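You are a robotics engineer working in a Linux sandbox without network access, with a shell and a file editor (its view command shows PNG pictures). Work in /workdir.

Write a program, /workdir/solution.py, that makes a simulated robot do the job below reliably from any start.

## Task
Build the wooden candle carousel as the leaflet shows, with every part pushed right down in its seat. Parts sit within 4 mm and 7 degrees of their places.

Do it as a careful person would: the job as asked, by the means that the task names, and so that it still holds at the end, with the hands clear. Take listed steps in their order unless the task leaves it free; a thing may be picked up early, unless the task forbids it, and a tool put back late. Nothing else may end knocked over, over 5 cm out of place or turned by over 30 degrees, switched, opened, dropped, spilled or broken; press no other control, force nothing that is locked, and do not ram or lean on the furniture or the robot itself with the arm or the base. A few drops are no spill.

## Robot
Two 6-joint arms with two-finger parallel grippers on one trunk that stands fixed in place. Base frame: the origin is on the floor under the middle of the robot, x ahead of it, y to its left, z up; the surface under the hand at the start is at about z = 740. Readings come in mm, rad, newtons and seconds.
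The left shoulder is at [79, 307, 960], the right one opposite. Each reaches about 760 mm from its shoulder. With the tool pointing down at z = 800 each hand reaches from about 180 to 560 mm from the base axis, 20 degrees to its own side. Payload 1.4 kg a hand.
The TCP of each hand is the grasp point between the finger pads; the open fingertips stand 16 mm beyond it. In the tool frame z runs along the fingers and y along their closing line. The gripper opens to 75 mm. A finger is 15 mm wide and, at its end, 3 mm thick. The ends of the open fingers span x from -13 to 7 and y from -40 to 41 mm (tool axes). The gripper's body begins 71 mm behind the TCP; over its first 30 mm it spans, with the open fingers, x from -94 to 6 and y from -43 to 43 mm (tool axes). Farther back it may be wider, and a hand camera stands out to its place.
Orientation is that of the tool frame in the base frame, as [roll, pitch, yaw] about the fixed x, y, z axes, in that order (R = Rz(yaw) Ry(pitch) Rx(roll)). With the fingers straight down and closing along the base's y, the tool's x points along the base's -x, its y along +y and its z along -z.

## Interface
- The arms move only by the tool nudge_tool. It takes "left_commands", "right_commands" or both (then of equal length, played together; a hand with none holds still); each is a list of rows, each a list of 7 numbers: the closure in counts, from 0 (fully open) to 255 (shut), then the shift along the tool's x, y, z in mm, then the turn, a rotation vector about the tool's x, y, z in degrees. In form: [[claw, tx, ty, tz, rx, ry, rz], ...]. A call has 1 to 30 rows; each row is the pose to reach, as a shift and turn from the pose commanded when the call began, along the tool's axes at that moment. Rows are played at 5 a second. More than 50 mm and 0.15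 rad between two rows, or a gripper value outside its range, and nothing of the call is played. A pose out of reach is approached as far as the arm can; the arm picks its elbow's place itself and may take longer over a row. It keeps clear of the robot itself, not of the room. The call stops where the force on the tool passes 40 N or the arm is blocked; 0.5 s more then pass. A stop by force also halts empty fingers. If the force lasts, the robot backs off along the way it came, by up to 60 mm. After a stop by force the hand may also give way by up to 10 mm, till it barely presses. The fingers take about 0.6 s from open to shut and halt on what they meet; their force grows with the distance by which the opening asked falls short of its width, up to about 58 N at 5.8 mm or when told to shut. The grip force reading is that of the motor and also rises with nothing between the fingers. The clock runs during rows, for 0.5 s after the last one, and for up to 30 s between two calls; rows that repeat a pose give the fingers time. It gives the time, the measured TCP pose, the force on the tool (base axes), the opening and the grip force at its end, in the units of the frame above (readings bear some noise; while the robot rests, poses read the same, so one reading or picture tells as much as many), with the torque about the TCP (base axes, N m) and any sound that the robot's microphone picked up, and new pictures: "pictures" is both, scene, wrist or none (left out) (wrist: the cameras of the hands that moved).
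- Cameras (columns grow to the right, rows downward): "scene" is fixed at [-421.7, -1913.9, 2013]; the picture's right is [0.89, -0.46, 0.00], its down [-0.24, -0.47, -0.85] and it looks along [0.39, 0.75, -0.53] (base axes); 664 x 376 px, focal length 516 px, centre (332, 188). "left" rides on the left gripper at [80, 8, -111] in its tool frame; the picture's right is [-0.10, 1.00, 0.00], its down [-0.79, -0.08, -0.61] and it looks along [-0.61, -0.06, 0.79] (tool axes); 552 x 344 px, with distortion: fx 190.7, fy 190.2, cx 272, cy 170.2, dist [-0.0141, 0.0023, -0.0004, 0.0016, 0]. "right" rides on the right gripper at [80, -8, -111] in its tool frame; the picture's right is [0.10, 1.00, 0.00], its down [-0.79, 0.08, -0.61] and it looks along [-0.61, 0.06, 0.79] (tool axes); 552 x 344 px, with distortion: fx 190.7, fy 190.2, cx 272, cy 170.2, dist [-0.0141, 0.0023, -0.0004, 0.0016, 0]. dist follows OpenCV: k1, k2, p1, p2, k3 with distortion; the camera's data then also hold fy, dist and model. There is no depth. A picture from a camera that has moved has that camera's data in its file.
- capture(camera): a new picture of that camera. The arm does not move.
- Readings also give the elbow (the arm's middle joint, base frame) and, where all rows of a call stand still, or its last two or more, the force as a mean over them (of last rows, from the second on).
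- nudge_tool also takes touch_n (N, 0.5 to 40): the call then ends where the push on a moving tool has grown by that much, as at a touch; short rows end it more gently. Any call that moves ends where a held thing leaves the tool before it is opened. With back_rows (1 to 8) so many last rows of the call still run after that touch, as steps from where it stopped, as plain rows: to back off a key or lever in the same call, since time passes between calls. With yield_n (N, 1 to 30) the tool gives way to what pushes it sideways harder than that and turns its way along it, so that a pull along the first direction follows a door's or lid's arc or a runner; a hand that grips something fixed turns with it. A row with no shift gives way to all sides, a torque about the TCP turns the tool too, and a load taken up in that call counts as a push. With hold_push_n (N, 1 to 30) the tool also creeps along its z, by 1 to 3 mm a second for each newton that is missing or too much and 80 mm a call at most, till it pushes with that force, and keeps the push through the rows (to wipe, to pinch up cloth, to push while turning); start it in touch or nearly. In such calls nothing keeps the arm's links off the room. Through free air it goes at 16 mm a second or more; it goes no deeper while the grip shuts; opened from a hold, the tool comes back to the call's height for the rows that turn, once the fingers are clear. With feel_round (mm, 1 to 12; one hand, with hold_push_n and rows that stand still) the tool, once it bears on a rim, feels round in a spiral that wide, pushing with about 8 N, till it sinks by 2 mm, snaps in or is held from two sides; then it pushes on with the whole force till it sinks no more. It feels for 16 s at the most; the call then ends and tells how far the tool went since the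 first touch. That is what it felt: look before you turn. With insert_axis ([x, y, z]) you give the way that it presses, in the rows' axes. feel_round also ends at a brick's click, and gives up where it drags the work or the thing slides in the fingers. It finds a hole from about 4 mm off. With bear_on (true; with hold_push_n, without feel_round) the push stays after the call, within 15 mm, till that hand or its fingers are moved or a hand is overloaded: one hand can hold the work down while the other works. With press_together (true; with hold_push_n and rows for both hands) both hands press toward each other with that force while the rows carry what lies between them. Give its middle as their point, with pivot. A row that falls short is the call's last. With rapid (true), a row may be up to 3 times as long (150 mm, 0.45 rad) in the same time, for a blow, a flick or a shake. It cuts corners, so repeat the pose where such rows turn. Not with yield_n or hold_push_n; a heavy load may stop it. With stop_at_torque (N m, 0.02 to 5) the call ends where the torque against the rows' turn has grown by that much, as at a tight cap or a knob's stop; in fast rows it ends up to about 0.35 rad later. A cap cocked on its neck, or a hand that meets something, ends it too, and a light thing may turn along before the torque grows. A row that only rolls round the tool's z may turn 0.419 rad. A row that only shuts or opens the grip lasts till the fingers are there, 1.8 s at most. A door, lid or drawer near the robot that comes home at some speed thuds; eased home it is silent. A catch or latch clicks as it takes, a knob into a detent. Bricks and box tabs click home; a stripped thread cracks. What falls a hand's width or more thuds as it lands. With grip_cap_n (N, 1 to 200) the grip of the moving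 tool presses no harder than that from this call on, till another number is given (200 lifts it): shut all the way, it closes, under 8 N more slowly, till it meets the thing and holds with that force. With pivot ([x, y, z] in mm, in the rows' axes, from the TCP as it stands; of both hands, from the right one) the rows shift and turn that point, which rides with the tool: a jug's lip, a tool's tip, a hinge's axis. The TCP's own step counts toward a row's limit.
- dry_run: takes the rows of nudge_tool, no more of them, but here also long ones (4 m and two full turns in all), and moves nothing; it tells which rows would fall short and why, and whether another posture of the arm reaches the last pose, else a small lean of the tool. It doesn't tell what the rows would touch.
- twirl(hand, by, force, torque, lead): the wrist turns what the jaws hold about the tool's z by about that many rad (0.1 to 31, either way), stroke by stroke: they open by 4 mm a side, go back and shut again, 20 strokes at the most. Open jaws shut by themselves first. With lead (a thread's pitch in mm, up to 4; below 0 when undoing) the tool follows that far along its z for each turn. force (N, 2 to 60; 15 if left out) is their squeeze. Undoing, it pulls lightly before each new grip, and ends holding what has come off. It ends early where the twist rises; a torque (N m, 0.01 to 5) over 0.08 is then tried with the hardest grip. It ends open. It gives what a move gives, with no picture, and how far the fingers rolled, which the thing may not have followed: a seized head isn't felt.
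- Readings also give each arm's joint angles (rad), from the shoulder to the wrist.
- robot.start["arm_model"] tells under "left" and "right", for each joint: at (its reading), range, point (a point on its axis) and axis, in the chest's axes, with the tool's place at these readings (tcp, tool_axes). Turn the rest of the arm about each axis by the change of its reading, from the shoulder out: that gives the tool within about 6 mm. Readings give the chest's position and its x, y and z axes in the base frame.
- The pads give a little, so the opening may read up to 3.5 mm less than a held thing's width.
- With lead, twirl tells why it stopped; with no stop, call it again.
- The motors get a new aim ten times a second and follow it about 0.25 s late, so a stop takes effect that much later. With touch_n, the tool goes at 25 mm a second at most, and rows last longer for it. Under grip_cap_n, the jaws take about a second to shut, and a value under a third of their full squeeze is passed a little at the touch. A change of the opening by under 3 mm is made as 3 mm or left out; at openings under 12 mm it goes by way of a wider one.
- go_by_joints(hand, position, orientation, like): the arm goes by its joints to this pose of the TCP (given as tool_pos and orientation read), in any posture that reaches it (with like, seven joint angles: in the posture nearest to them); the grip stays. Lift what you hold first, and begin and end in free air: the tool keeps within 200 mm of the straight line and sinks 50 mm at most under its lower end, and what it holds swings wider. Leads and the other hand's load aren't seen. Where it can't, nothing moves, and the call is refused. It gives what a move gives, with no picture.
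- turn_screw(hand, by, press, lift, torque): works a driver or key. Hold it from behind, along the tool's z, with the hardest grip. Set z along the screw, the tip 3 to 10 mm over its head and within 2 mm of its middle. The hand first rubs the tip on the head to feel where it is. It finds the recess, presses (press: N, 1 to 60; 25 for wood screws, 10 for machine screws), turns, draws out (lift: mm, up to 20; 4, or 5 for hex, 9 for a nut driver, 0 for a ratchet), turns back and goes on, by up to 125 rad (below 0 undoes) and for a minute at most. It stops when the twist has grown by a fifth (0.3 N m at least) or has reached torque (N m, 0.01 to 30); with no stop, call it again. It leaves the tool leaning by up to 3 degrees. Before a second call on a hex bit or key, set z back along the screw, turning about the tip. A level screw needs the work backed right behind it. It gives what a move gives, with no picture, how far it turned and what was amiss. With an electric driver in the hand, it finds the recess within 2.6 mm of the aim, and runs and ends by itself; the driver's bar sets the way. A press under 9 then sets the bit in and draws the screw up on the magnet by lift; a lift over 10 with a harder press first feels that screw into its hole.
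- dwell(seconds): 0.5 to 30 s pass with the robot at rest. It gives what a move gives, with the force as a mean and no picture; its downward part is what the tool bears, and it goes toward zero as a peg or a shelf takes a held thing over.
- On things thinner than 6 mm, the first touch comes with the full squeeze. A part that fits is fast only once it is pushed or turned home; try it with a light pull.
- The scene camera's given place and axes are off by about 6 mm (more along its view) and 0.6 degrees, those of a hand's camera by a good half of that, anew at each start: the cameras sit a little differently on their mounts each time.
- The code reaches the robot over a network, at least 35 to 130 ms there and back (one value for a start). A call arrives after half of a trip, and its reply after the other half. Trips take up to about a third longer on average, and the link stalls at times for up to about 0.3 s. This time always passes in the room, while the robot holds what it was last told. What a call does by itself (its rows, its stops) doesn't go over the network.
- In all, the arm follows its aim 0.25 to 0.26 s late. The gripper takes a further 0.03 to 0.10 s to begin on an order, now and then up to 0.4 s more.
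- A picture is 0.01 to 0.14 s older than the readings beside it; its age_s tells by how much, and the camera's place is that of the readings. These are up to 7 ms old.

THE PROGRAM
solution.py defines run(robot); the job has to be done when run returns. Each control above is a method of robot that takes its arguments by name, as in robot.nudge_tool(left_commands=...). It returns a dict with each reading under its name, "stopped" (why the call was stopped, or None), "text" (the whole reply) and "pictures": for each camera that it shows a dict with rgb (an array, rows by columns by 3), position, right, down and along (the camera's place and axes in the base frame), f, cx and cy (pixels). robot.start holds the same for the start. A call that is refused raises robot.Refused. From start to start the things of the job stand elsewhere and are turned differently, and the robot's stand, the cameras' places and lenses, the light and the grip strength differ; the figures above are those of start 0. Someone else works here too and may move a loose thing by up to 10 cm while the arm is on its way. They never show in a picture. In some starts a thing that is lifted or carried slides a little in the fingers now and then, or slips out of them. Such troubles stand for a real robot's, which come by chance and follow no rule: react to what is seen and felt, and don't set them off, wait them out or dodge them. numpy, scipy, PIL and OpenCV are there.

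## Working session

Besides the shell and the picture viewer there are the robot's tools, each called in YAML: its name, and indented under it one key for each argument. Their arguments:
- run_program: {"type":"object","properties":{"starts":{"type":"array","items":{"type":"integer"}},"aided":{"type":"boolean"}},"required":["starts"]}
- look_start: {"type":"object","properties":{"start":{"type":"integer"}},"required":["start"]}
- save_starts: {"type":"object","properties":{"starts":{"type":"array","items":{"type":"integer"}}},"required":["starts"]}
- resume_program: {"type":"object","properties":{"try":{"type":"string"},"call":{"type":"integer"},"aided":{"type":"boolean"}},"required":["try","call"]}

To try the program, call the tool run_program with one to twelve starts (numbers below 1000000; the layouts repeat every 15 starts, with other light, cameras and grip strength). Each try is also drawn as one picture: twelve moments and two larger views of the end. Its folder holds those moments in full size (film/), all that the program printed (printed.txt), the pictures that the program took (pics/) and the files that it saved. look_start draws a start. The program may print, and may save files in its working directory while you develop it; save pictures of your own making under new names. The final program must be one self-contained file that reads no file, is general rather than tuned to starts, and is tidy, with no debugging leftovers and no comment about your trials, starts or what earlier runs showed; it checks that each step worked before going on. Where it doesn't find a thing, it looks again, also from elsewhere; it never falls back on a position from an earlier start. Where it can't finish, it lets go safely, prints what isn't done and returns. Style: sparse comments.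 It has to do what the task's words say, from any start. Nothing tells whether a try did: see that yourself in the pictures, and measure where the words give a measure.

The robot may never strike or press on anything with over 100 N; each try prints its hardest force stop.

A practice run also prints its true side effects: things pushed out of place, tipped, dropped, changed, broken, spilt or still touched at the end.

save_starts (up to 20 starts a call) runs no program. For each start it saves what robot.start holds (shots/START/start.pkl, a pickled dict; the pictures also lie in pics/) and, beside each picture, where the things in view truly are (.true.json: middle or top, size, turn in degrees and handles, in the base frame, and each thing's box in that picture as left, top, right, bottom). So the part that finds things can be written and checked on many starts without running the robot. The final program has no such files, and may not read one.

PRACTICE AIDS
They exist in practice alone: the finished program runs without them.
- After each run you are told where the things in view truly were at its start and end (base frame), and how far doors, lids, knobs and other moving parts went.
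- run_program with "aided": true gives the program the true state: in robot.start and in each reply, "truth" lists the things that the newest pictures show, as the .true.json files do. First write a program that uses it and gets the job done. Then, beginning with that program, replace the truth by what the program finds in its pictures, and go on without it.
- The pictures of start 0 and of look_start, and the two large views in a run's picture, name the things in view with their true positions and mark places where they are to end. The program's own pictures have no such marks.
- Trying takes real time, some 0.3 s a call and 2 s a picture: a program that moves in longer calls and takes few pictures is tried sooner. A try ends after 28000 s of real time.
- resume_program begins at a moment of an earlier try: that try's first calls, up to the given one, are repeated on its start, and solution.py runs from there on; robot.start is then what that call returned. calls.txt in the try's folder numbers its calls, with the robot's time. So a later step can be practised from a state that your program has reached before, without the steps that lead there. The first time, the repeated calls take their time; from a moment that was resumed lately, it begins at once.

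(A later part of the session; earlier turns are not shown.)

```bash
cd /workdir && cat src/75*.py src/80*.py dev/trace.py
```

```text
# ---------------------------------------------------------------- seating

TRIES = np.array([(0, 0), (0, 0), (1, 0), (-1, 0), (0, 1), (0, -1), (2, 0), (-2, 0)])


def towards(A, B, count):
    return list(moved(A, np.linspace(0, 1, count + 1)[1:, None] * offset(B, A)))


class Fitter(Handler):
    """Brings the thing in a hand into its seat."""

    def mounted(self, part):
        return [t for t in self.world.all(part) if t.seat is not None or part is BASE]

    def watch(self, arm, step):
        guides = [t for part in step.guides for t in self.mounted(part)]
        self.check(arm, None, None, guides)

    def press(self, arm, thing, places, forces):
        """Leads the thing through these places, pushing with these forces."""
        places, forces = np.array([*places, places[-1]]), np.array([*forces, forces[-1]])
        Q, slack = arm.solve(places @ inv(thing.local), 2)
        if slack.min() < 0:
            raise Trouble("out of reach")
        arm.follow(Q, (apply(places, TIPS.get(thing.part, ORIGIN)), forces))

    def tried_off(self, arm, k):
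        """Where the k-th try aims: the camera is least sure of how far off a thing is."""
        side = unit(arm.place[:3, 1] * [1, 1, 0])
        return TRIES[k] @ [np.cross(side, UP), side]

    def slip_in(self, arm, thing, step, goal):
        """Leans a peg so that its edge dips into the hole, slides it to the wall and stands it up."""
        angle, lead, push = PEGS[thing.part]

        def leaning(way, shift, by):
            return moved(shifted(goal(), UP * step.depth), np.r_[shift, np.cross(UP, way) * by])

        side = unit((goal() @ inv(thing.local))[:3, 1] * [1, 1, 0])
        T = np.array([leaning(s * side, UP * z - s * side * lead, angle) for s in (1, -1) for z in (5, -2)]) @ inv(thing.local)
        Q, slack = arm.solve(T)
        room = Room(self.world, arm)
        merit = np.min([room.fingers(T, arm.opening) + 4, room.body(T), room.links(Q), 100 * slack], 0).reshape(2, 2).min(1)
        way = side * (1, -1)[merit.argmax()]
        angle *= 0.6 if merit.max() < 3 else 1
        for k in range(len(TRIES)):
            arm.move(arm.line(leaning(way, UP * 5 - way * lead, angle) @ inv(thing.local), 10))
            self.watch(arm, step)
            off = 2.5 * self.tried_off(arm, k)
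            touching, dipped, upright, inside = (leaning(way, off + shift, by) for shift, by in (
                (-way * lead, angle), (0.5 * way - UP, angle), (-3 * UP, 0), (-7 * UP, 0)))
            arm.home_in(thing.local[:3, 3], touching[:3, 3], 4, 0.5)
            arm.lower(thing.local[:3, 3], touching[2, 3] - 0.7, 2)
            #D self.where("   touch", thing, touching)
            self.press(arm, thing, towards(touching, dipped, 4), [0.18 * k * way - UP * push for k in range(1, 5)])
            #D self.where("   slid", thing, touching)
            self.press(arm, thing, towards(dipped, upright, 6) + towards(upright, inside, 2),
                       [0.12 * max(5 - k, 0) * way - UP * push for k in range(8)])
            #D self.where("   inside", thing, touching)
            if thing.place[2, 3] < touching[2, 3] - 4:
                return
            arm.relax()
            arm.move(arm.line(shifted(arm.place, UP * 8), 4))
            self.world.loosen(thing, 0.4 * IN_HAND, sway(thing)[1])
        raise Trouble("the hole wasn't found")

    def peck(self, arm, thing, step, point, mouth, stride, depth=7):
        """Lowers a point of the thing into a mouth; where it doesn't sink, looks again and tries round about."""
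        for k in range(len(TRIES)):
            for look in range(2):
                T = shifted(mouth(), UP * 5) @ pose(-point)
                if not look or norm(offset(T, thing.place) * [0.01, 0.01, 0.005, 1, 1, 1]) > 0.04:
                    arm.move(arm.line(T @ inv(thing.local), 8))
                    self.watch(arm, step)
            target = mouth()[:3, 3] + stride * self.tried_off(arm, k)
            arm.home_in(apply(thing.local, point), target, 4, 0.35)
            #D self.where("   over", thing, pose(target, mouth()[:3, :3]) @ pose(-point), point)
            arm.lower(apply(thing.local, point), target[2] - depth, 4)
            #D self.where("   sunk", thing, pose(target, mouth()[:3, :3]) @ pose(-point), point)
            if -4.2 < apply(thing.place, point)[2] - target[2] < -2.2:
                self.press(arm, thing, [shifted(thing.place, -UP * 2)], [-UP * 3])
                #D self.where("   pushed", thing, pose(target, mouth()[:3, :3]) @ pose(-point), point)
            if apply(thing.place, point)[2] < target[2] - 4.2:
                return
            arm.relax()
            arm.move(arm.line(shifted(arm.place, UP * 7), 4))
        raise Trouble("the hole wasn't found")

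    def thread(self, arm, thing, step, goal):
        """Brings the thing's middle hole over the spindle."""
        spindle, = self.mounted(SPINDLE)
        self.peck(arm, thing, step, ORIGIN, lambda: pose(apply(spindle.place, UP * 189), goal()[:3, :3]), 1.8)

    def span_pillars(self, arm, bar, step):
        """Brings the crossbar, which is on the spindle, over the peg near the hand and then over the far one."""
        end = np.sign(inv(bar.local)[0, 3])
        hole, pillars = 78 * end * EX, self.mounted(PILLAR)
        pillars.sort(key=lambda t: norm(t.middle - apply(bar.place, hole)))

        def on_peg(raised, yaw=0.0):
            near, far = (apply(t.place, UP * 151) for t in pillars)
            along = unit((near - far) * [1, 1, 0]) * end
            return pose(near, np.array([along, np.cross(UP, along), UP]).T) @ turn(UP, yaw) @ turn(EY, end * raised / 156)

        self.peck(arm, bar, step, hole, lambda: on_peg(11), 1.8)
        for yaw in np.array([0, 0, 1, -1, 2, -2]) * 0.012:
            for look in range(2):
                T = shifted(on_peg(12, yaw), -UP * 7) @ pose(-hole)
                if not look or norm(offset(T, bar.place)[3:] * [0, 0.3, 1]) > 0.006:
                    arm.move(arm.line(T @ inv(bar.local), 3))
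                    self.watch(arm, step)
            level = shifted(on_peg(0, yaw), -UP * 9) @ pose(-hole)
            #D self.where("   far over", bar, level, -hole)
            self.press(arm, bar, towards(bar.place, level, 5), [-UP] * 5)
            self.world.loosen(bar, [0.3, 0, 0.3, 0, 0.03, 0], sway(bar)[1])
            self.watch(arm, step)
            #D self.where("   far sunk", bar, level, -hole)
            if apply(bar.place, -hole)[2] < level[2, 3] + 5.5:
                return
        raise Trouble("the far peg wasn't found")

    def push_home(self, arm, thing, step, goal):
        """Brings a thing that has entered its seat right down."""
        if thing.place[2, 3] > goal()[2, 3] + 30:
            arm.move(arm.line(shifted(goal(), UP * 6) @ inv(thing.local), 8))
        for k in range(3):
            down = shifted(goal(), -UP * 1.5)
            count = int(abs(thing.place[2, 3] - down[2, 3]) / 4) + 1
            rock = [moved(down, np.r_[0, 0, 0, 0.025 * k * np.array(d)]) for d in ((1, 0, 0), (0, 1, 0), (-1, 0, 0), (0, -1, 0))] * bool(k)
            self.press(arm, thing, towards(thing.place, down, count) + rock + [down] * 2,
                       [-UP * (1.5 + k)] * count + [-UP * step.push * (1 + 0.4 * k)] * (2 + len(rock)))
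            #D self.where("   pressed", thing, goal())
            arm.relax()
            self.world.loosen(thing, 0.4 * IN_HAND, sway(thing)[1])
            self.watch(arm, step)
            #D self.where("   eased", thing, goal())
            proud = thing.place[2, 3] - goal()[2, 3]
            if proud < 2:
                break
        if proud > step.depth - 2.5:
            arm.move(arm.line(shifted(arm.place, UP * 12), 4))
            raise Trouble("it didn't go in")

    def seat_of(self, thing, step, slack):
        """The free seat that the thing stands in, and is proud of by no more than slack."""
        holder, = self.mounted(step.holder)
        for k in self.free_seats(step):
            L = inv(holder.place @ step.seats[k]) @ thing.place
            twisted = L[0, 0] < 0.97 if thing.part is VANE else abs(L[0, 0]) < 0.99 and thing.part is CROSSBAR
            if norm(L[:2, 3]) < (9 if step.seats[k][2, 3] > 100 else 5) and -4 < L[2, 3] < slack and L[2, 2] > 0.99 and not twisted:
                return k

    def free_seats(self, step):
        return [k for k in range(len(step.seats)) if all(t.seat != k for t in self.mounted(step.part))]

    def seat(self, arm, thing, step):
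        """Brings the thing in the hand to the seat that suits its grip best, pushes it home and lets go."""
        world, (holder,) = self.world, self.mounted(step.holder)
        k = self.seat_of(thing, step, step.depth - 2.5)
        if k is None:
            seats, cost = self.open_seats(step)
            cost = cost + self.goal_costs(arm, thing, holder.place @ seats, step)
            if not np.isfinite(cost).any():
                raise Unfit
            seat = seats[cost.argmin()]
        else:
            turns = step.seats[k] @ step.turns
            seat = turns[np.argmax((holder.place @ turns)[:, :3, 0] @ thing.place[:3, 0])]

        def goal():
            return holder.place @ seat

        #D note("seat", thing.part.name, goal()[:3, 3], "engaged" if k is not None else round(cost.min(), 1))
        if k is None:
            above = pose(UP * step.lift)
            self.approach(arm, above @ goal() @ inv(thing.local), goal()[:3, 3])
            if self.goal_costs(arm, thing, goal()[None], step, 0.02)[0] == np.inf:
                raise Trouble("the seat doesn't suit the grip any more")
            self.travel(arm, above @ goal() @ inv(thing.local))
            self.watch(arm, step)
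            if thing.part in PEGS:
                self.slip_in(arm, thing, step, goal)
            elif thing.part is VANE:
                self.peck(arm, thing, step, TIPS[VANE], goal, 1.3)
            else:
                self.thread(arm, thing, step, goal)
            if thing.part is CROSSBAR:
                self.span_pillars(arm, thing, step)
        self.push_home(arm, thing, step, goal)
        self.release(arm, thing, step, seat)

    def release(self, arm, thing, step, seat):
        """Lets go of a seated thing and sees whether it sits right."""
        world, (holder,) = self.world, self.mounted(step.holder)
        world.hand_over(thing, holder)
        world.loosen(thing, [0.7, 0.7, 1, 0.02, 0.02, 0.03 * bool(thing.part.turns)])
        self.let_go(arm, opening_for(thing.width))
        views = [arm.view()]
        score = self.see(views, [thing] + [t for part in step.guides for t in self.mounted(part)]).get(thing, 1)
        #D self.where("  released", thing, holder.place @ seat)
        k = self.seat_of(thing, step, 2.5)
        if k is None or score < 0.25:
            world.hand_over(thing, None)
            self.check(arm, thing.middle, thing)
            raise Trouble("it doesn't sit right")
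        thing.seat = k
        play = 0.4 + 0.6 * np.array(SWAY.get(thing.part, [0] * 6)[:3])
        world.pin(thing, holder, seat, np.r_[play, 0.02, 0.02, 0.05 if thing.part is VANE else 9])

    def open_seats(self, step):
        """All ways in which a part could sit in a free seat, in its holder's frame, and their costs. Far seats come first."""
        holder, = self.mounted(step.holder)
        free = np.array([step.seats[k] for k in self.free_seats(step)])
        near = -(holder.place @ free)[:, 0, 3] * (step.holder is BASE)
        return (free[:, None] @ step.turns).reshape(-1, 4, 4), np.repeat((near - near.min()) / 12, len(step.turns))


class Unfit(Trouble):
    """The thing can't be seated as it lies in the hand."""


# ---------------------------------------------------------------- the job

GOOD, FAIR = 5, 9
PATIENCE = 20


class Job(Fitter):
    """Works through the leaflet."""

    def __init__(self, robot):
        arms = [Arm(robot, side) for side in SIDES]
        arms[0].other, arms[1].other = arms[::-1]
        super().__init__(arms, None)

    def start(self):
        views = survey(self.arms)
        for arm in self.arms:
            arm.cast = colour_cast([view for view in views if view.chain is arm])
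        self.world = World(self.arms, calibrate(self.arms, views))
        self.take_stock(views)

    def burdens(self, thing):
        """The loose things that lie on this one."""
        raised = inv(shifted(thing.place, np.outer([5, 12, 20, 30], UP)))
        return [t for t in self.world.things if t is not thing and t.seat is None and t.part not in (BASE, RACK, BOARD)
                and norm(t.middle - thing.middle) < t.part.radius + thing.part.radius + 30
                and thing.part.gap(apply(raised @ t.place, coarse(t.part, 2.5))).min() < 0]

    def any_way_round(self, step):
        """The part's seats for every turn of the turntable or hub that holds it."""
        base, = self.mounted(BASE)
        if step.holder is BASE:
            seats, cost = self.open_seats(step) if self.free_seats(step) else (step.seats[0] @ step.turns, np.zeros(len(step.turns)))
            return base.place @ seats, cost
        wheel = STEP_OF[step.holder]
        goals = ((base.place @ wheel.seats[0] @ wheel.turns[::2] @ step.seats[0])[:, None] @ step.turns[::2]).reshape(-1, 4, 4)
        return goals, np.zeros(len(goals))

    def best_of(self, things, planner, enough):
        """The cheapest plan for one of the things."""
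        best = Plan(), None
        for thing in things:
            best = min(best, (planner(thing), thing), key=lambda b: b[0].cost + (b[1].failures * 1.5 if b[1] else 0))
            if best[0].cost < enough:
                break
        return best

    def direct(self, step, things, goals, cost, ignored=()):
        return self.best_of(things, lambda t: carry_plan(self.rooms([t, *ignored]), t, goals, cost, step), GOOD - 1)

    def indirect(self, step, things, ignored=()):
        goals, cost = self.any_way_round(step)
        riders = self.mounted(step.part) if step.holder is not BASE else []
        return self.best_of(things, lambda t: fetch_plan(self.rooms([t, *ignored]), self.rooms([t, *ignored, *riders]), t, goals, cost), 12)

    def fetch(self, plan, thing):
        thing.failures += 0.5
        self.take(plan, thing)
        self.set_down(plan.arm, thing, plan)

    def clear_away(self, things):
        for thing in things:
            plan, _ = self.indirect(STEP_OF[thing.part], [thing])
            if plan.arm:
                return self.fetch(plan, thing) or True

    def advance(self, step):
        """Does the next thing that brings a part of this step nearer to its seat."""
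        world, (holder,) = self.world, self.mounted(step.holder)
        loose = [t for t in world.all(step.part) if t.seat is None]
        if not loose:
            return self.search_table()
        for thing in loose:
            if self.seat_of(thing, step, step.depth - 2.5) is not None:
                plan = carry_plan(self.rooms([thing]), thing, thing.place[None], 0)
                if plan.arm:
                    self.take(plan, thing, 0)
                    return self.seat(plan.arm, thing, step)
        free = sorted((t for t in loose if not self.burdens(t)), key=lambda t: t.failures + t.middle[0] / 500)
        if not free and self.clear_away(self.burdens(loose[0])):
            return
        free = free or loose
        seats, cost = self.open_seats(step)
        plan, thing = self.direct(step, free, holder.place @ seats, cost)
        #D note("direct", show(plan, thing))
        riders = self.mounted(step.part) if step.holder is not BASE else []
        if plan.cost > GOOD and step.holder is not BASE:
            spun, _ = self.direct(step, free, *self.any_way_round(step), riders)
            #D note("spun", show(spun, _))
            if spun.cost < min(plan.cost - 2, FAIR):
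                bearing = [np.arctan2(*(inv(holder.place) @ T)[1::-1, 3]) for T in [spun.goal, *holder.place @ seats]]
                angle = min(wrap(bearing[0] - np.array(bearing[1:])), key=abs)
                if abs(angle) > 0.15:
                    return self.spin(holder, holder if step.holder is HUB else self.mounted(SPINDLE)[0], angle)
        if plan.cost > FAIR + 4 * (thing.failures if thing else 0):
            detour, other = self.indirect(step, free)
            #D note("fetch", show(detour, other))
            if detour.arm and detour.cost < plan.cost + 8:
                return self.fetch(detour, other)
        if plan.arm:
            thing.failures += 1
            self.take(plan, thing)
            return self.seat(plan.arm, thing, step)
        self.make_room(step, free)

    def make_room(self, step, things):
        """Where no grasp suits: looks closer, drags one of the things nearer or clears a neighbour away."""
        for thing in things:
            if not thing.studied:
                return self.study(thing)
        for thing in things:
            cost, *plan = self.drag_plan(thing)
            if cost < np.inf:
                return self.drag(thing, *plan)
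        others = [t for t in self.world.things if t.seat is None and t.part in STEP_OF and t is not things[0]]
        others = sorted(others, key=lambda t: norm(t.middle - things[0].middle))[:4]
        if not self.clear_away([t for t in others if self.indirect(step, things[:1], [t])[0].arm] or others[:2]):
            raise Trouble("no grasp")

    def recover(self, step, trouble):
        """Gets both arms clear, and deals with what a hand holds or has lost."""
        for arm in self.arms:
            arm.sync()
        for arm in self.arms:
            thing = self.held(arm)
            if thing is None:
                self.get_clear(arm)
            elif self.has_lost(arm) or self.see([arm.view()], [thing]).get(thing, 1) < 0.15 and arm.opening < 2.5:
                self.world.put(thing, shifted(thing.place, UP * (TABLE + 10 - thing.middle[2])), ON_TABLE)
                self.get_clear(arm)
                self.look_for(thing, [], reach=220, fallen=True)
            elif isinstance(trouble, Unfit) or thing.retries > 2 or not step or thing.part is not step.part or not self.mounted(BASE):
                thing.retries = 0
                self.get_clear(arm)
                self.set_down(arm, thing)
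            else:
                thing.retries += 1
                self.seat(arm, thing, step)

    def next_step(self, given_up):
        """The first step that isn't done and can be."""
        for step in STEPS:
            if step not in given_up and self.free_seats(step):
                if any(s.part in (step.holder, *step.guides) and s.part is not step.part for s in given_up):
                    given_up.append(step)
                else:
                    return step

    def inspect(self):
        """Looks from two sides whether all that was seated is still there."""
        for base in self.mounted(BASE):
            for arm in self.arms:
                T = self.viewpoint(arm, base.middle + UP * 90, 0, TABLE + 200)
                if T is not None:
                    self.travel(arm, T)
                    self.check(arm, base.middle)

    def build(self):
        given_up, effort, trouble, settled = [], collections.Counter(), None, False
        while True:
            step = self.next_step(given_up)
            stage = step, step and len(self.free_seats(step))
            effort[stage] += 1
            if effort[stage] > PATIENCE:
                if step is None:
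                    return
                given_up.append(step)
                continue
            try:
                if trouble or any(map(self.held, self.arms)):
                    last, trouble = trouble, None
                    self.recover(step, last)
                elif step is None:
                    return self.inspect()
                elif not self.mounted(BASE):
                    self.search_table()
                elif step.part is SPINDLE and effort[stage] < 8 and not settled:
                    self.draw_near(*self.mounted(BASE))
                    settled = True
                else:
                    self.advance(step)
            except (Trouble, Stopped) as error:
                #D note("TROUBLE", repr(error))
                trouble = error
            #D self.checkpoint()

    def finish(self):
        """Takes the hands clear and tells what isn't done."""
        for arm in self.arms * 2:
            with contextlib.suppress(Trouble, Stopped):
                self.get_clear(arm)
                self.park(arm)
        missing = [f"{step.part.name} ({len(self.free_seats(step))})" for step in STEPS if self.free_seats(step)]
        print("Not done: " + ", ".join(missing) if missing else "The carousel is built.")


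def run(robot):
    job = Job(robot)
    job.start()
    job.build()
    job.finish()
import sys,os,pickle,time,traceback
np.set_printoptions(suppress=True,linewidth=200,precision=1)
JOB=None; LAST=[None]; MAXTROUBLE=int(open('/workdir/dev/maxtrouble').read()); LOG=open(globals().get('LOGNAME','log.txt'),'w',buffering=1); COUNT=collections.Counter()
def now(): return max(a.reply['time'] for a in JOB.arms) if JOB else 0
def note(*a): COUNT['trouble']+=a[0]=='TROUBLE'; print('%6.1f'%now(),*[round(x,2) if isinstance(x,(float,np.floating)) else x for x in a],file=LOG)
def show(p,t):
    if not p.arm: return 'none'
    ti=lambda T:f'{np.arccos(min(-T[2,2],1))/DEG:.0f}'
    return f'{p.arm.side} c{p.cost:.1f} w{p.width:.0f} at {p.grasp[:3,3].round()} tilt {ti(t.place@p.grasp)}->{ti(p.goal@p.grasp)} from {t.place[:3,3].round()} to {p.goal[:3,3].round()}'
def overlay(v,things,bodies,s=2):
    im=cv2.resize(v.rgb[...,::-1],None,fx=s,fy=s,interpolation=cv2.INTER_CUBIC)
    for t in things:
        o=Outline(v,*t.body,[b for b in bodies if not (b[0] is t.part and np.allclose(b[1],t.place))],2)
        for p,k in zip((o.uv+.5)*s-.5,o.kind): im[int(round(p[1])),int(round(p[0]))]=[(255,0,0),(0,255,0),(255,0,255)][k]
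    return im[::-1,::-1].copy()
def state(job):
    w=job.world; ix=lambda h:None if h is None else h.side if isinstance(h,Arm) else w.things.index(h)
    return dict(span=w.span,P=w.P.copy(),clutter=w.clutter,postures=w.postures,time=now(),job={k:v for k,v in job.__dict__.items() if k not in('arms','world')},
        arms=[{k:copy.copy(getattr(a,k)) for k in('error','cast','q','aim','play','bias','load','claw','opening')} for a in w.arms],
        things=[(t.part.name,ix(t.holder),{k:v for k,v in t.__dict__.items() if k not in('part','holder')}) for t in w.things])
def restore(job,D):
    job.world=w=World(job.arms,D['P']); w.clutter=D['clutter']; w.span=D['span']; w.postures=D['postures']; parts={p.name:p for p in KIT}; job.__dict__.update(D['job'])
    for a,d in zip(job.arms,D['arms']): a.__dict__.update(d)
    for n,h,d in D['things']: w.things.append(Thing(parts[n],None,None,0)); w.things[-1].__dict__.update(d)
    for t,(n,h,d) in zip(w.things,D['things']): t.holder=None if h is None else job.arms[SIDES.index(h)] if isinstance(h,str) else w.things[h]
def seen(self,views,scores):
    COUNT['seen']+=1; n=COUNT['seen']; v=views[-1]; v.update()
    note('    see#%d'%n,getattr(v,'number',''),' '.join(f'{t.part.name[:4]}{"*" if isinstance(t.holder,Arm) else ""} {s:.2f}' for t,s in scores.items()))
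    cv2.imwrite('s%04d.jpg'%n,overlay(v,list(scores),self.world.bodies()),[1,88])
def where(self,tag,thing,T,point=ORIGIN):
    a=thing.holder; d=apply(thing.place,point)-apply(T,point); x=[]
    if isinstance(a,Arm):
        side=unit(a.place[:3,1]*[1,1,0]); d=np.array([np.cross(side,UP),side,UP])@d
        x=['Fz',round(np.linalg.lstsq(a.jacobian(a.q)[:3].T/(STIFFNESS*DRAG)[:,None],(a.q-a.aim-a.bias)/DRAG,rcond=None)[0][2],1),'w',a.opening]
    note(tag,d,offset(thing.place,T)[3:]/DEG,*x)
def checkpoint(self):
    COUNT['ck']+=1; pickle.dump(state(self),open('ck%03d.pkl'%COUNT['ck'],'wb')); note('## ck',COUNT['ck'],'cpu %.0f'%time.process_time())
    if COUNT['trouble']>MAXTROUBLE or os.path.exists('STOP') or os.path.exists('../STOP'): raise SystemExit
Watcher.seen=seen; Fitter.where=where; Job.checkpoint=checkpoint
_view=Arm.view
def view_(self):
    v=_view(self); COUNT['view']+=1; v.number=COUNT['view']
    if JOB.world is not None:
        D=state(JOB); D['P']=D['P'].astype(np.float32); D['clutter']=None
        pickle.dump((D,self.side,dict(rgb=cv2.imencode('.png',v.rgb)[1],f=v.lens[0],fy=v.lens[1],cx=v.lens[2],cy=v.lens[3],dist=v.dist),LAST[0]),open('v%04d.pkl'%v.number,'wb'))
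    return v
Arm.view=view_
_read=Arm.read
def read_(self,reply):
    _read(self,reply); odd=[l for l in reply.get('text','').split('\n') if not l.startswith(('left','right','time','chest','truth')) and l.strip()]
    if odd and self.side=='right' and self.other: note('REPLY',str(odd)[:300])
Arm.read=read_
_way=Room.way
def way_(self,start,goal,opening,held,m):
    t=time.process_time(); r=_way(self,start,goal,opening,held,m)
    if r is None:
        Q=np.array([start,goal]); T=self.arm.hand(Q); note("NOWAY",m,self.arm.side,T[:,:3,3].ravel().round(),'f',self.fingers(T,opening),'b',self.body(T),'l',self.links(Q),'h',held and self.load(held.part,T@held.local),'slack',100*self.arm.ik(self.arm.fk(Q))[1])
        COUNT['noway']+=1; pickle.dump((state(JOB),self.arm.side,start,goal,opening),open('noway%d.pkl'%COUNT['noway'],'wb'))
    return r
Room.way=way_
_run=run
def run(robot):
    global JOB
    if RESUME:
        st=pickle.load(open(os.path.dirname(RESUME)+'/start.pkl','rb'))
        for k in ('arm_model','chest position'): robot.start[k]=st[k]
    pickle.dump({k:v for k,v in robot.start.items() if k!='pictures'},open('start.pkl','wb'))
    if hasattr(robot,'capture'):
        class Spy:
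            def __getattr__(s,k): return getattr(real,k)
            def capture(s,**k): r=real.capture(**k); LAST[0]=r.get('truth'); return r
        real,robot=robot,Spy()
    _init=Job.__init__
    def init(self,robot):
        global JOB
        _init(self,robot); JOB=self
    Job.__init__=init
    if RESUME:
        def start(self):
            restore(self,pickle.load(open(RESUME,'rb')))
            for a in self.arms:
                if abs(a.motor_angles(robot.start)-a.q).max()>.003: note('resume mismatch',a.side,a.motor_angles(robot.start)-a.q)
        Job.start=start
    try: _run(robot)
    except SystemExit: print('stopped by file')
    except BaseException: note(traceback.format_exc()); print(traceback.format_exc()[-600:])
    note('END cpu %.0f'%time.process_time())
```

```bash
cd /workdir && cat dev/ed.py dev/kinsim.py dev/allk.sh dev/ks.sh dev/ck.py dev/ss.py dev/zz.py dev/build.py; cat src/30*.py
```

```text
def sub(f,a,b,n=1):
    import glob
    f=glob.glob('/workdir/src/'+f+'*')[0]; s=open(f).read(); assert s.count(a)>=1,(f,a); assert n==0 or s.count(a)==n,(f,a,s.count(a)); open(f,'w').write(s.replace(a,b))
def cut(f,a,b,new):
    import glob
    f=glob.glob('/workdir/src/'+f+'*')[0]; s=open(f).read(); assert s.count(a)==1,(f,a,s.count(a)); i=s.index(a); j=s.index(b,i+len(a)) if b else len(s); open(f,'w').write(s[:i]+new+s[j:])
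# kinematic stand-in without pictures: kinsim.py layout [seed] [checkpoint]
import sys,os,pickle; sys.path.insert(0,'/workdir/dev'); from build import source
N=int(sys.argv[1]); len(sys.argv)>3 or os.system(f'rm -rf /tmp/k{N}'); os.makedirs(f'/tmp/k{N}',exist_ok=True); os.chdir(f'/tmp/k{N}')
exec(compile(source(True),'/tmp/dev_src.py','exec')); open('/tmp/dev_src.py','w').write(source(True)); RESUME=None
exec(compile(open('/workdir/dev/trace.py').read(),'/workdir/dev/trace.py','exec'))
RANDOM=np.random.default_rng(int(sys.argv[2]) if len(sys.argv)>2 else 0)
class Fake:
    class Refused(Exception): pass
    start=pickle.load(open(f'/workdir/shots/{N}/start.pkl','rb'))
def tick(a,n): a.reply=dict(time=now()+n)
def follow(s,Q,push=None,claws=None,**k):
    Q=np.array(Q); tick(s,.2*len(Q)+.7)
    if not s.allows(Q): note('!! not allowed',s.ik(s.fk(Q))[1].min(),CHEST.distance(apply(s.fk(Q),BODY_TIPS)).min())
    R=Room(JOB.world,s,[t for t in JOB.world.things if t is FOCUS[0]]); T=s.hand(Q); g=[R.fingers(T,s.opening).min(),R.body(T).min(),R.links(Q).min()]
    if min(g[0]+2,g[1],g[2])<2: note('!! tight',np.array(g),[f.name for f in traceback.extract_stack()][-4:-1])
    s.q=s.aim=Q[-1]; return np.zeros(6)
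def send(s,aims,claws=None,**k): s.q=s.aim=np.array(aims[-1]); tick(s,.2*len(aims)+.7)
def grip(s,opening,force=None,rows=1): s.opening=FOCUS[1] if opening==0 else min(opening,75); tick(s,.2*rows+.7)
FOCUS=[None,0]; _grasp=Handler.grasp
def grasp(s,plan,thing,*a,**k): FOCUS[:]=thing,plan.width; return _grasp(s,plan,thing,*a,**k)
_drag=Handler.drag
def drag(s,thing,*a): FOCUS[:]=thing,0; return _drag(s,thing,*a)
Handler.drag=drag; Handler.grasp=grasp; DRAG=DRAG*1e-6
Arm.follow,Arm.send,Arm.grip=follow,send,grip; Arm.sync=lambda s:None; Arm.view=lambda s:tick(s,1)
Watcher.look_for=None; Watcher.see=lambda s,v,things:{t:.7 for t in things}; Watcher.track=lambda *a:None; Fitter.where=lambda *a:None
PARTS={p.name:p for p in KIT}
def start(s):
    if len(sys.argv)>3: return restore(s,pickle.load(open(sys.argv[3],'rb')))
    s.world=w=World(s.arms,np.diag(np.tile(ERROR_SPREAD*.01,2)**2))
    for a in s.arms: a.q=a.aim=parked(a)
    for n,T in pickle.load(open(f'/workdir/v/found{N}.pkl','rb')): s.lay(w.add(PARTS[n],T),T)
    w.clutter=pickle.load(open(f'/workdir/v/clutter{N}.pkl','rb')); y=[t.middle[1] for t in w.things]+[-300,300]; w.span=max(min(y),-620),min(max(y),620)
Job.start=start
_advance=Job.advance
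def advance(s,step):
    t=time.process_time()
    try: return _advance(s,step)
    finally: COUNT[step.part.name]+=1
Job.advance=advance
run(Fake()); L=open('log.txt').read()
print(N,'t',round(now()),'cpu',round(time.process_time()),{k[:4]:v for k,v in COUNT.items() if k!='ck'},'trouble',L.count('TROUBLE'),'tight',L.count('!!'))
export OMP_NUM_THREADS=1 OPENBLAS_NUM_THREADS=1
echo ${@:-0 1 2 3 4 5 6 7 8 9 10 11 12 13 14} | tr ' ' '\n' | xargs -P2 -I{} sh -c 'timeout 900 python3 /workdir/dev/kinsim.py {} ${SEED:-0} 2>&1 | tr "\n" ";"; echo'
for n in $@; do echo "== $n"; grep -v "at grasp\|width\|in hand\|## ck" /tmp/k$n/log.txt | cut -c8-150 | awk '/TROUBLE|!!/{k=substr($0,1,12) p; if(c[k]++<1){print p; print}} /^fetch|^  spun|^drag|^base|Error|File/{if(d[$0]++<1)print} !/TROUBLE|!!/{p=$0}' | head -${M:-14}; done
# load(ckfile) -> Job with restored state and no robot
import sys,os,pickle; sys.path.insert(0,'/workdir/dev'); from build import source
open('/tmp/dev_src.py','w').write(source(True)); exec(compile(source(True),'/tmp/dev_src.py','exec')); RESUME=None; LOGNAME='/dev/stdout'
exec(compile(open('/workdir/dev/trace.py').read(),'/workdir/dev/trace.py','exec'))
class Fake:
    class Refused(Exception): pass
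def load(f):
    global JOB
    Fake.start=pickle.load(open(os.path.dirname(f)+'/start.pkl','rb')); JOB=Job(Fake()); D=pickle.load(open(f,'rb')); v=None
    if isinstance(D,tuple):
        D,side,pic=D[:3]
        if D['clutter'] is None: D['clutter']=pickle.load(open(os.path.dirname(f)+'/ck001.pkl','rb'))['clutter']; D['P']=D['P'].astype(float)
    restore(JOB,D)
    if os.path.basename(f)[0]=='v':
        a=JOB.arms[SIDES.index(side)]; pic['rgb']=cv2.imdecode(pic['rgb'],1); JOB.v=View(pic,a,a.q,a.play,a.opening); JOB.a=a
    return JOB
def topmap(job,s=1.0):
    w=job.world; im=np.zeros((int(620*s),int(1400*s),3),np.uint8)+40; px=lambda P:(np.c_[700-P[:,1],800-P[:,0]]*s).round().astype(np.int32)
    for P in w.clutter[np.argsort(w.clutter[:,2])]: cv2.circle(im,tuple(px(P[None])[0]),1,tuple(map(int,cv2.applyColorMap(np.uint8([[min(P[2]-740,255)]]),cv2.COLORMAP_JET)[0,0])),-1)
    for t in w.things:
        for h in t.part.hulls: cv2.polylines(im,[cv2.convexHull(px(apply(t.place,h)))],True,(255,255,255) if t.seat is None else (0,255,0),1)
    return im
if __name__=='__main__' and len(sys.argv)>1 and sys.argv[0].endswith('ck.py'):
    ims=[topmap(load(f),.6) for f in sys.argv[1:]]; ims+=[ims[0]*0]*(len(ims)%2)
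    cv2.imwrite('/workdir/v/a.png',np.vstack([np.hstack(ims[i:i+2]) for i in range(0,len(ims),2)]))
# ss.py run height cols n1 n2 ..: sheet of overlays, cropped round the marks -> v/a.png
import sys,cv2,numpy as np,glob
run=glob.glob('/workdir/runs/'+sys.argv[1].replace(':','_start'))[0]; H,cols=int(sys.argv[2]),int(sys.argv[3]); ims=[]
for n in sys.argv[4:]:
    im=cv2.imread(f'{run}/s{int(n.rstrip("f")):04d}.jpg')
    if not n.endswith('f'): im=im[150:688,230:880]
    s=H/im.shape[0]; im=cv2.resize(im,None,fx=s,fy=s,interpolation=cv2.INTER_AREA if s<1 else cv2.INTER_CUBIC); cv2.putText(im,n,(3,16),0,.6,(0,255,255),1); ims.append(np.pad(im,((0,2),(0,2),(0,0))))
R=[np.hstack(ims[i:i+cols]) for i in range(0,len(ims),cols)]; W=max(r.shape[1] for r in R)
cv2.imwrite('/workdir/v/a.png',np.vstack([np.pad(r,((0,0),(0,W-r.shape[1]),(0,0))) for r in R]))
# zz.py run view x y half ...: zooms of raw pictures (upside down as in overlays) with overlay of the state after -> v/a.png
import sys,cv2,numpy as np,glob
run=glob.glob('/workdir/runs/'+sys.argv[1].replace(':','_start'))[0]; x,y,h=map(int,sys.argv[2:5]); ims=[]
for n in sys.argv[5:]:
    im=cv2.imread(f'{run}/s{int(n):04d}.jpg')[y-h:y+h,x-h:x+h]; im=cv2.resize(im,(480,480),interpolation=cv2.INTER_CUBIC); cv2.putText(im,n,(3,16),0,.6,(0,255,255),1); ims.append(im)
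ims+=[ims[0]*0]*(-len(ims)%3)
cv2.imwrite('/workdir/v/a.png',np.vstack([np.hstack(ims[i:i+3]) for i in range(0,len(ims),3)]))
# build.py final | dev [resume-state.pkl]
import sys,glob,re
def source(dev):
    out=[]
    for f in sorted(glob.glob('/workdir/src/*.py')):
        for l in open(f).read().split('\n'):
            if l.lstrip().startswith('#D '):
                if dev: out.append(l.replace('#D ','',1))
            else: out.append(l)
        out.append('')
    return re.sub(r'\n{4,}','\n\n\n','\n'.join(out)).rstrip('\n')+'\n'
if __name__=='__main__':
    dev=sys.argv[1]!='final'; s=source(dev)
    if dev: s+='\n\nRESUME=%r\n'%(sys.argv[2] if len(sys.argv)>2 else None)+open('/workdir/dev/trace.py').read()
    compile(s,'solution.py','exec'); open('/workdir/solution.py','w').write(s); print(len(s.split('\n')),'lines')

# ---------------------------------------------------------------- calibration

def features(view):
    """SIFT features of the picture and of its view from above: pixels, descriptors, is it bare table."""
    grey = np.log(view.rgb.mean(2, dtype=np.float32) + 8)
    free = view.clear_of_hand
    smooth = cv2.GaussianBlur(view.rgb.astype(np.float32), (0, 0), 1.5)
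    tint = (smooth.max(2) - smooth.min(2)) / (smooth.max(2) + 10)
    bare = cv2.erode((tint < 0.2).astype(np.uint8), np.ones((15, 15)))
    ground = np.stack(np.meshgrid(np.arange(120, 900, 1.3), np.arange(-480, 480, 1.3) + view.eye[1], TABLE), -1)[:, :, 0]
    upright = np.stack(np.meshgrid(np.arange(0, grey.shape[1] - 1, 0.6), np.arange(0, grey.shape[0] - 1, 0.6)), -1)
    found = []
    for grid in (upright, view.project(ground)):
        grid = grid.astype(np.float32)
        image = sample(grey, grid)
        detail = cv2.GaussianBlur(image, (0, 0), 1.0) - cv2.GaussianBlur(image, (0, 0), 10)
        detail /= np.sqrt(cv2.GaussianBlur(detail ** 2, (0, 0), 10) + 0.02 ** 2)
        mask = sample(free, grid) * view.inside(grid, 5)
        keys, marks = cv2.SIFT_create(1500, contrastThreshold=0.03).detectAndCompute(
            np.clip(128 + 50 * detail, 0, 255).astype(np.uint8), mask.astype(np.uint8))
        if len(keys) < 5:
            found.append(None)
            continue
        uv = sample(grid, np.array([k.pt for k in keys]) - 0.25).astype(float)
        found.append((uv, np.sqrt(marks / marks.sum(1, keepdims=True)), sample(bare, uv) > 0))
    return found


def matches(views):
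    found = [features(v) for v in views]
    pairs = []
    for i, j in itertools.combinations(range(len(views)), 2):
        rows = []
        for a, b in zip(found[i], found[j]):
            if a and b:
                alike = a[1] @ b[1].T
                best, each = alike.argmax(1), np.arange(len(alike))
                mutual, first = alike.argmax(0)[best] == each, 1 - alike[each, best]
                alike[each, best] = 0
                k = np.nonzero(mutual & (first < 0.6 * (1 - alike.max(1))))[0]
                rows.append(np.c_[a[0][k], b[0][best[k]], a[2][k] & b[2][best[k]]])
        if rows and sum(map(len, rows)) >= 12:
            pairs.append((i, j, np.concatenate(rows)))
    return pairs


def pair_terms(a, b, rows, scale):
    """Robust normal equations that two views' common points give for the two cameras."""
    da, db, gap = a.rays(rows[:, :2]), b.rays(rows[:, 2:4]), b.eye - a.eye
    c = (da * db).sum(1)
    sa = np.clip((da @ gap - c * (db @ gap)) / np.maximum(1 - c * c, 1e-4), 100, 1200)
    sb = np.clip((c * (da @ gap) - db @ gap) / np.maximum(1 - c * c, 1e-4), 100, 1200)
    P = (a.eye + da * sa[:, None] + b.eye + db * sb[:, None]) / 2
    by_point, by_camera, r = np.zeros((len(P), 4, 3)), np.zeros((len(P), 4, 18)), np.zeros((len(P), 4))
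    for k, v in enumerate((a, b)):
        r[:, 2 * k:2 * k + 2] = v.project(P) - rows[:, 2 * k:2 * k + 2]
        for m in range(2):
            by_point[:, 2 * k + m], by_camera[:, 2 * k + m, 9 * k:9 * k + 9] = v.slopes(P, np.eye(2)[[m] * len(P)])
    U, S, Vt = np.linalg.svd(by_point)
    across = U[:, :, 3]
    upward = np.einsum("nik,nk->ni", U[:, :, :3], Vt[:, :, 2] / np.maximum(S, 1e-4))
    spread = norm(upward)
    miss = (across * r).sum(1)
    high = (P[:, 2] - TABLE - (upward * r).sum(1)) / spread
    weight = (1 + (miss / scale) ** 2) ** -2 * (sa > 100) * (sb > 100)
    flat = weight * (1 + (high / scale) ** 2) ** -2 * rows[:, 4] * (P[:, 0] < 680) * (abs(P[:, 2] - TABLE) < 40 * scale)
    J = np.r_[np.einsum("ni,nij->nj", across, by_camera), -np.einsum("ni,nij->nj", upward / spread[:, None], by_camera)]
    w = np.r_[weight, flat] / 0.6 ** 2
    return J.T @ (J * w[:, None]), J.T @ (w * np.r_[miss, high])


def calibrate(chains, views):
    """Fits both arms' errors to the points that the views have in common. Gives their covariance."""
    pairs = matches(views)
    n = 2 * ERRORS + 6 * len(views)
    prior = np.r_[ERROR_SPREAD, ERROR_SPREAD, np.tile(ERROR_SPREAD[REST], len(views))] ** -2.0
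    for scale in (40, 25, 16, 10, 6, 4, 3, 2, 1.5, 1.2, 1.2, 1.2):
        H, g, M = np.zeros((9 * len(views),) * 2), np.zeros(9 * len(views)), np.zeros((9 * len(views), n))
        for i, j, rows in pairs:
            k = np.r_[9 * i:9 * i + 9, 9 * j:9 * j + 9]
            Hk, gk = pair_terms(views[i], views[j], rows, scale)
            H[np.ix_(k, k)] += Hk
            g[k] += gk
        for i, v in enumerate(views):
            J, first = v.jacobian(), SIDES.index(v.chain.side) * ERRORS
            M[9 * i:9 * i + 9, first:first + REST.start] = J[:, :REST.start]
            M[9 * i:9 * i + 9, 2 * ERRORS + 6 * i:2 * ERRORS + 6 * i + 6] = J[:, REST]
        now = np.concatenate([c.error - ERROR_MEAN for c in chains] + [v.rest for v in views])
        unit_scale = prior ** -0.5
        covariance = np.linalg.inv((M * unit_scale).T @ H @ (M * unit_scale) + np.eye(n)) * np.outer(unit_scale, unit_scale)
        step = -covariance @ (M.T @ g + prior * now)
        for chain, d in zip(chains, step[:2 * ERRORS].reshape(2, -1)):
            chain.error += d
        for v, d in zip(views, step[2 * ERRORS:].reshape(-1, 6)):
            v.rest += d
            v.update()
    return covariance[:2 * ERRORS, :2 * ERRORS]
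```

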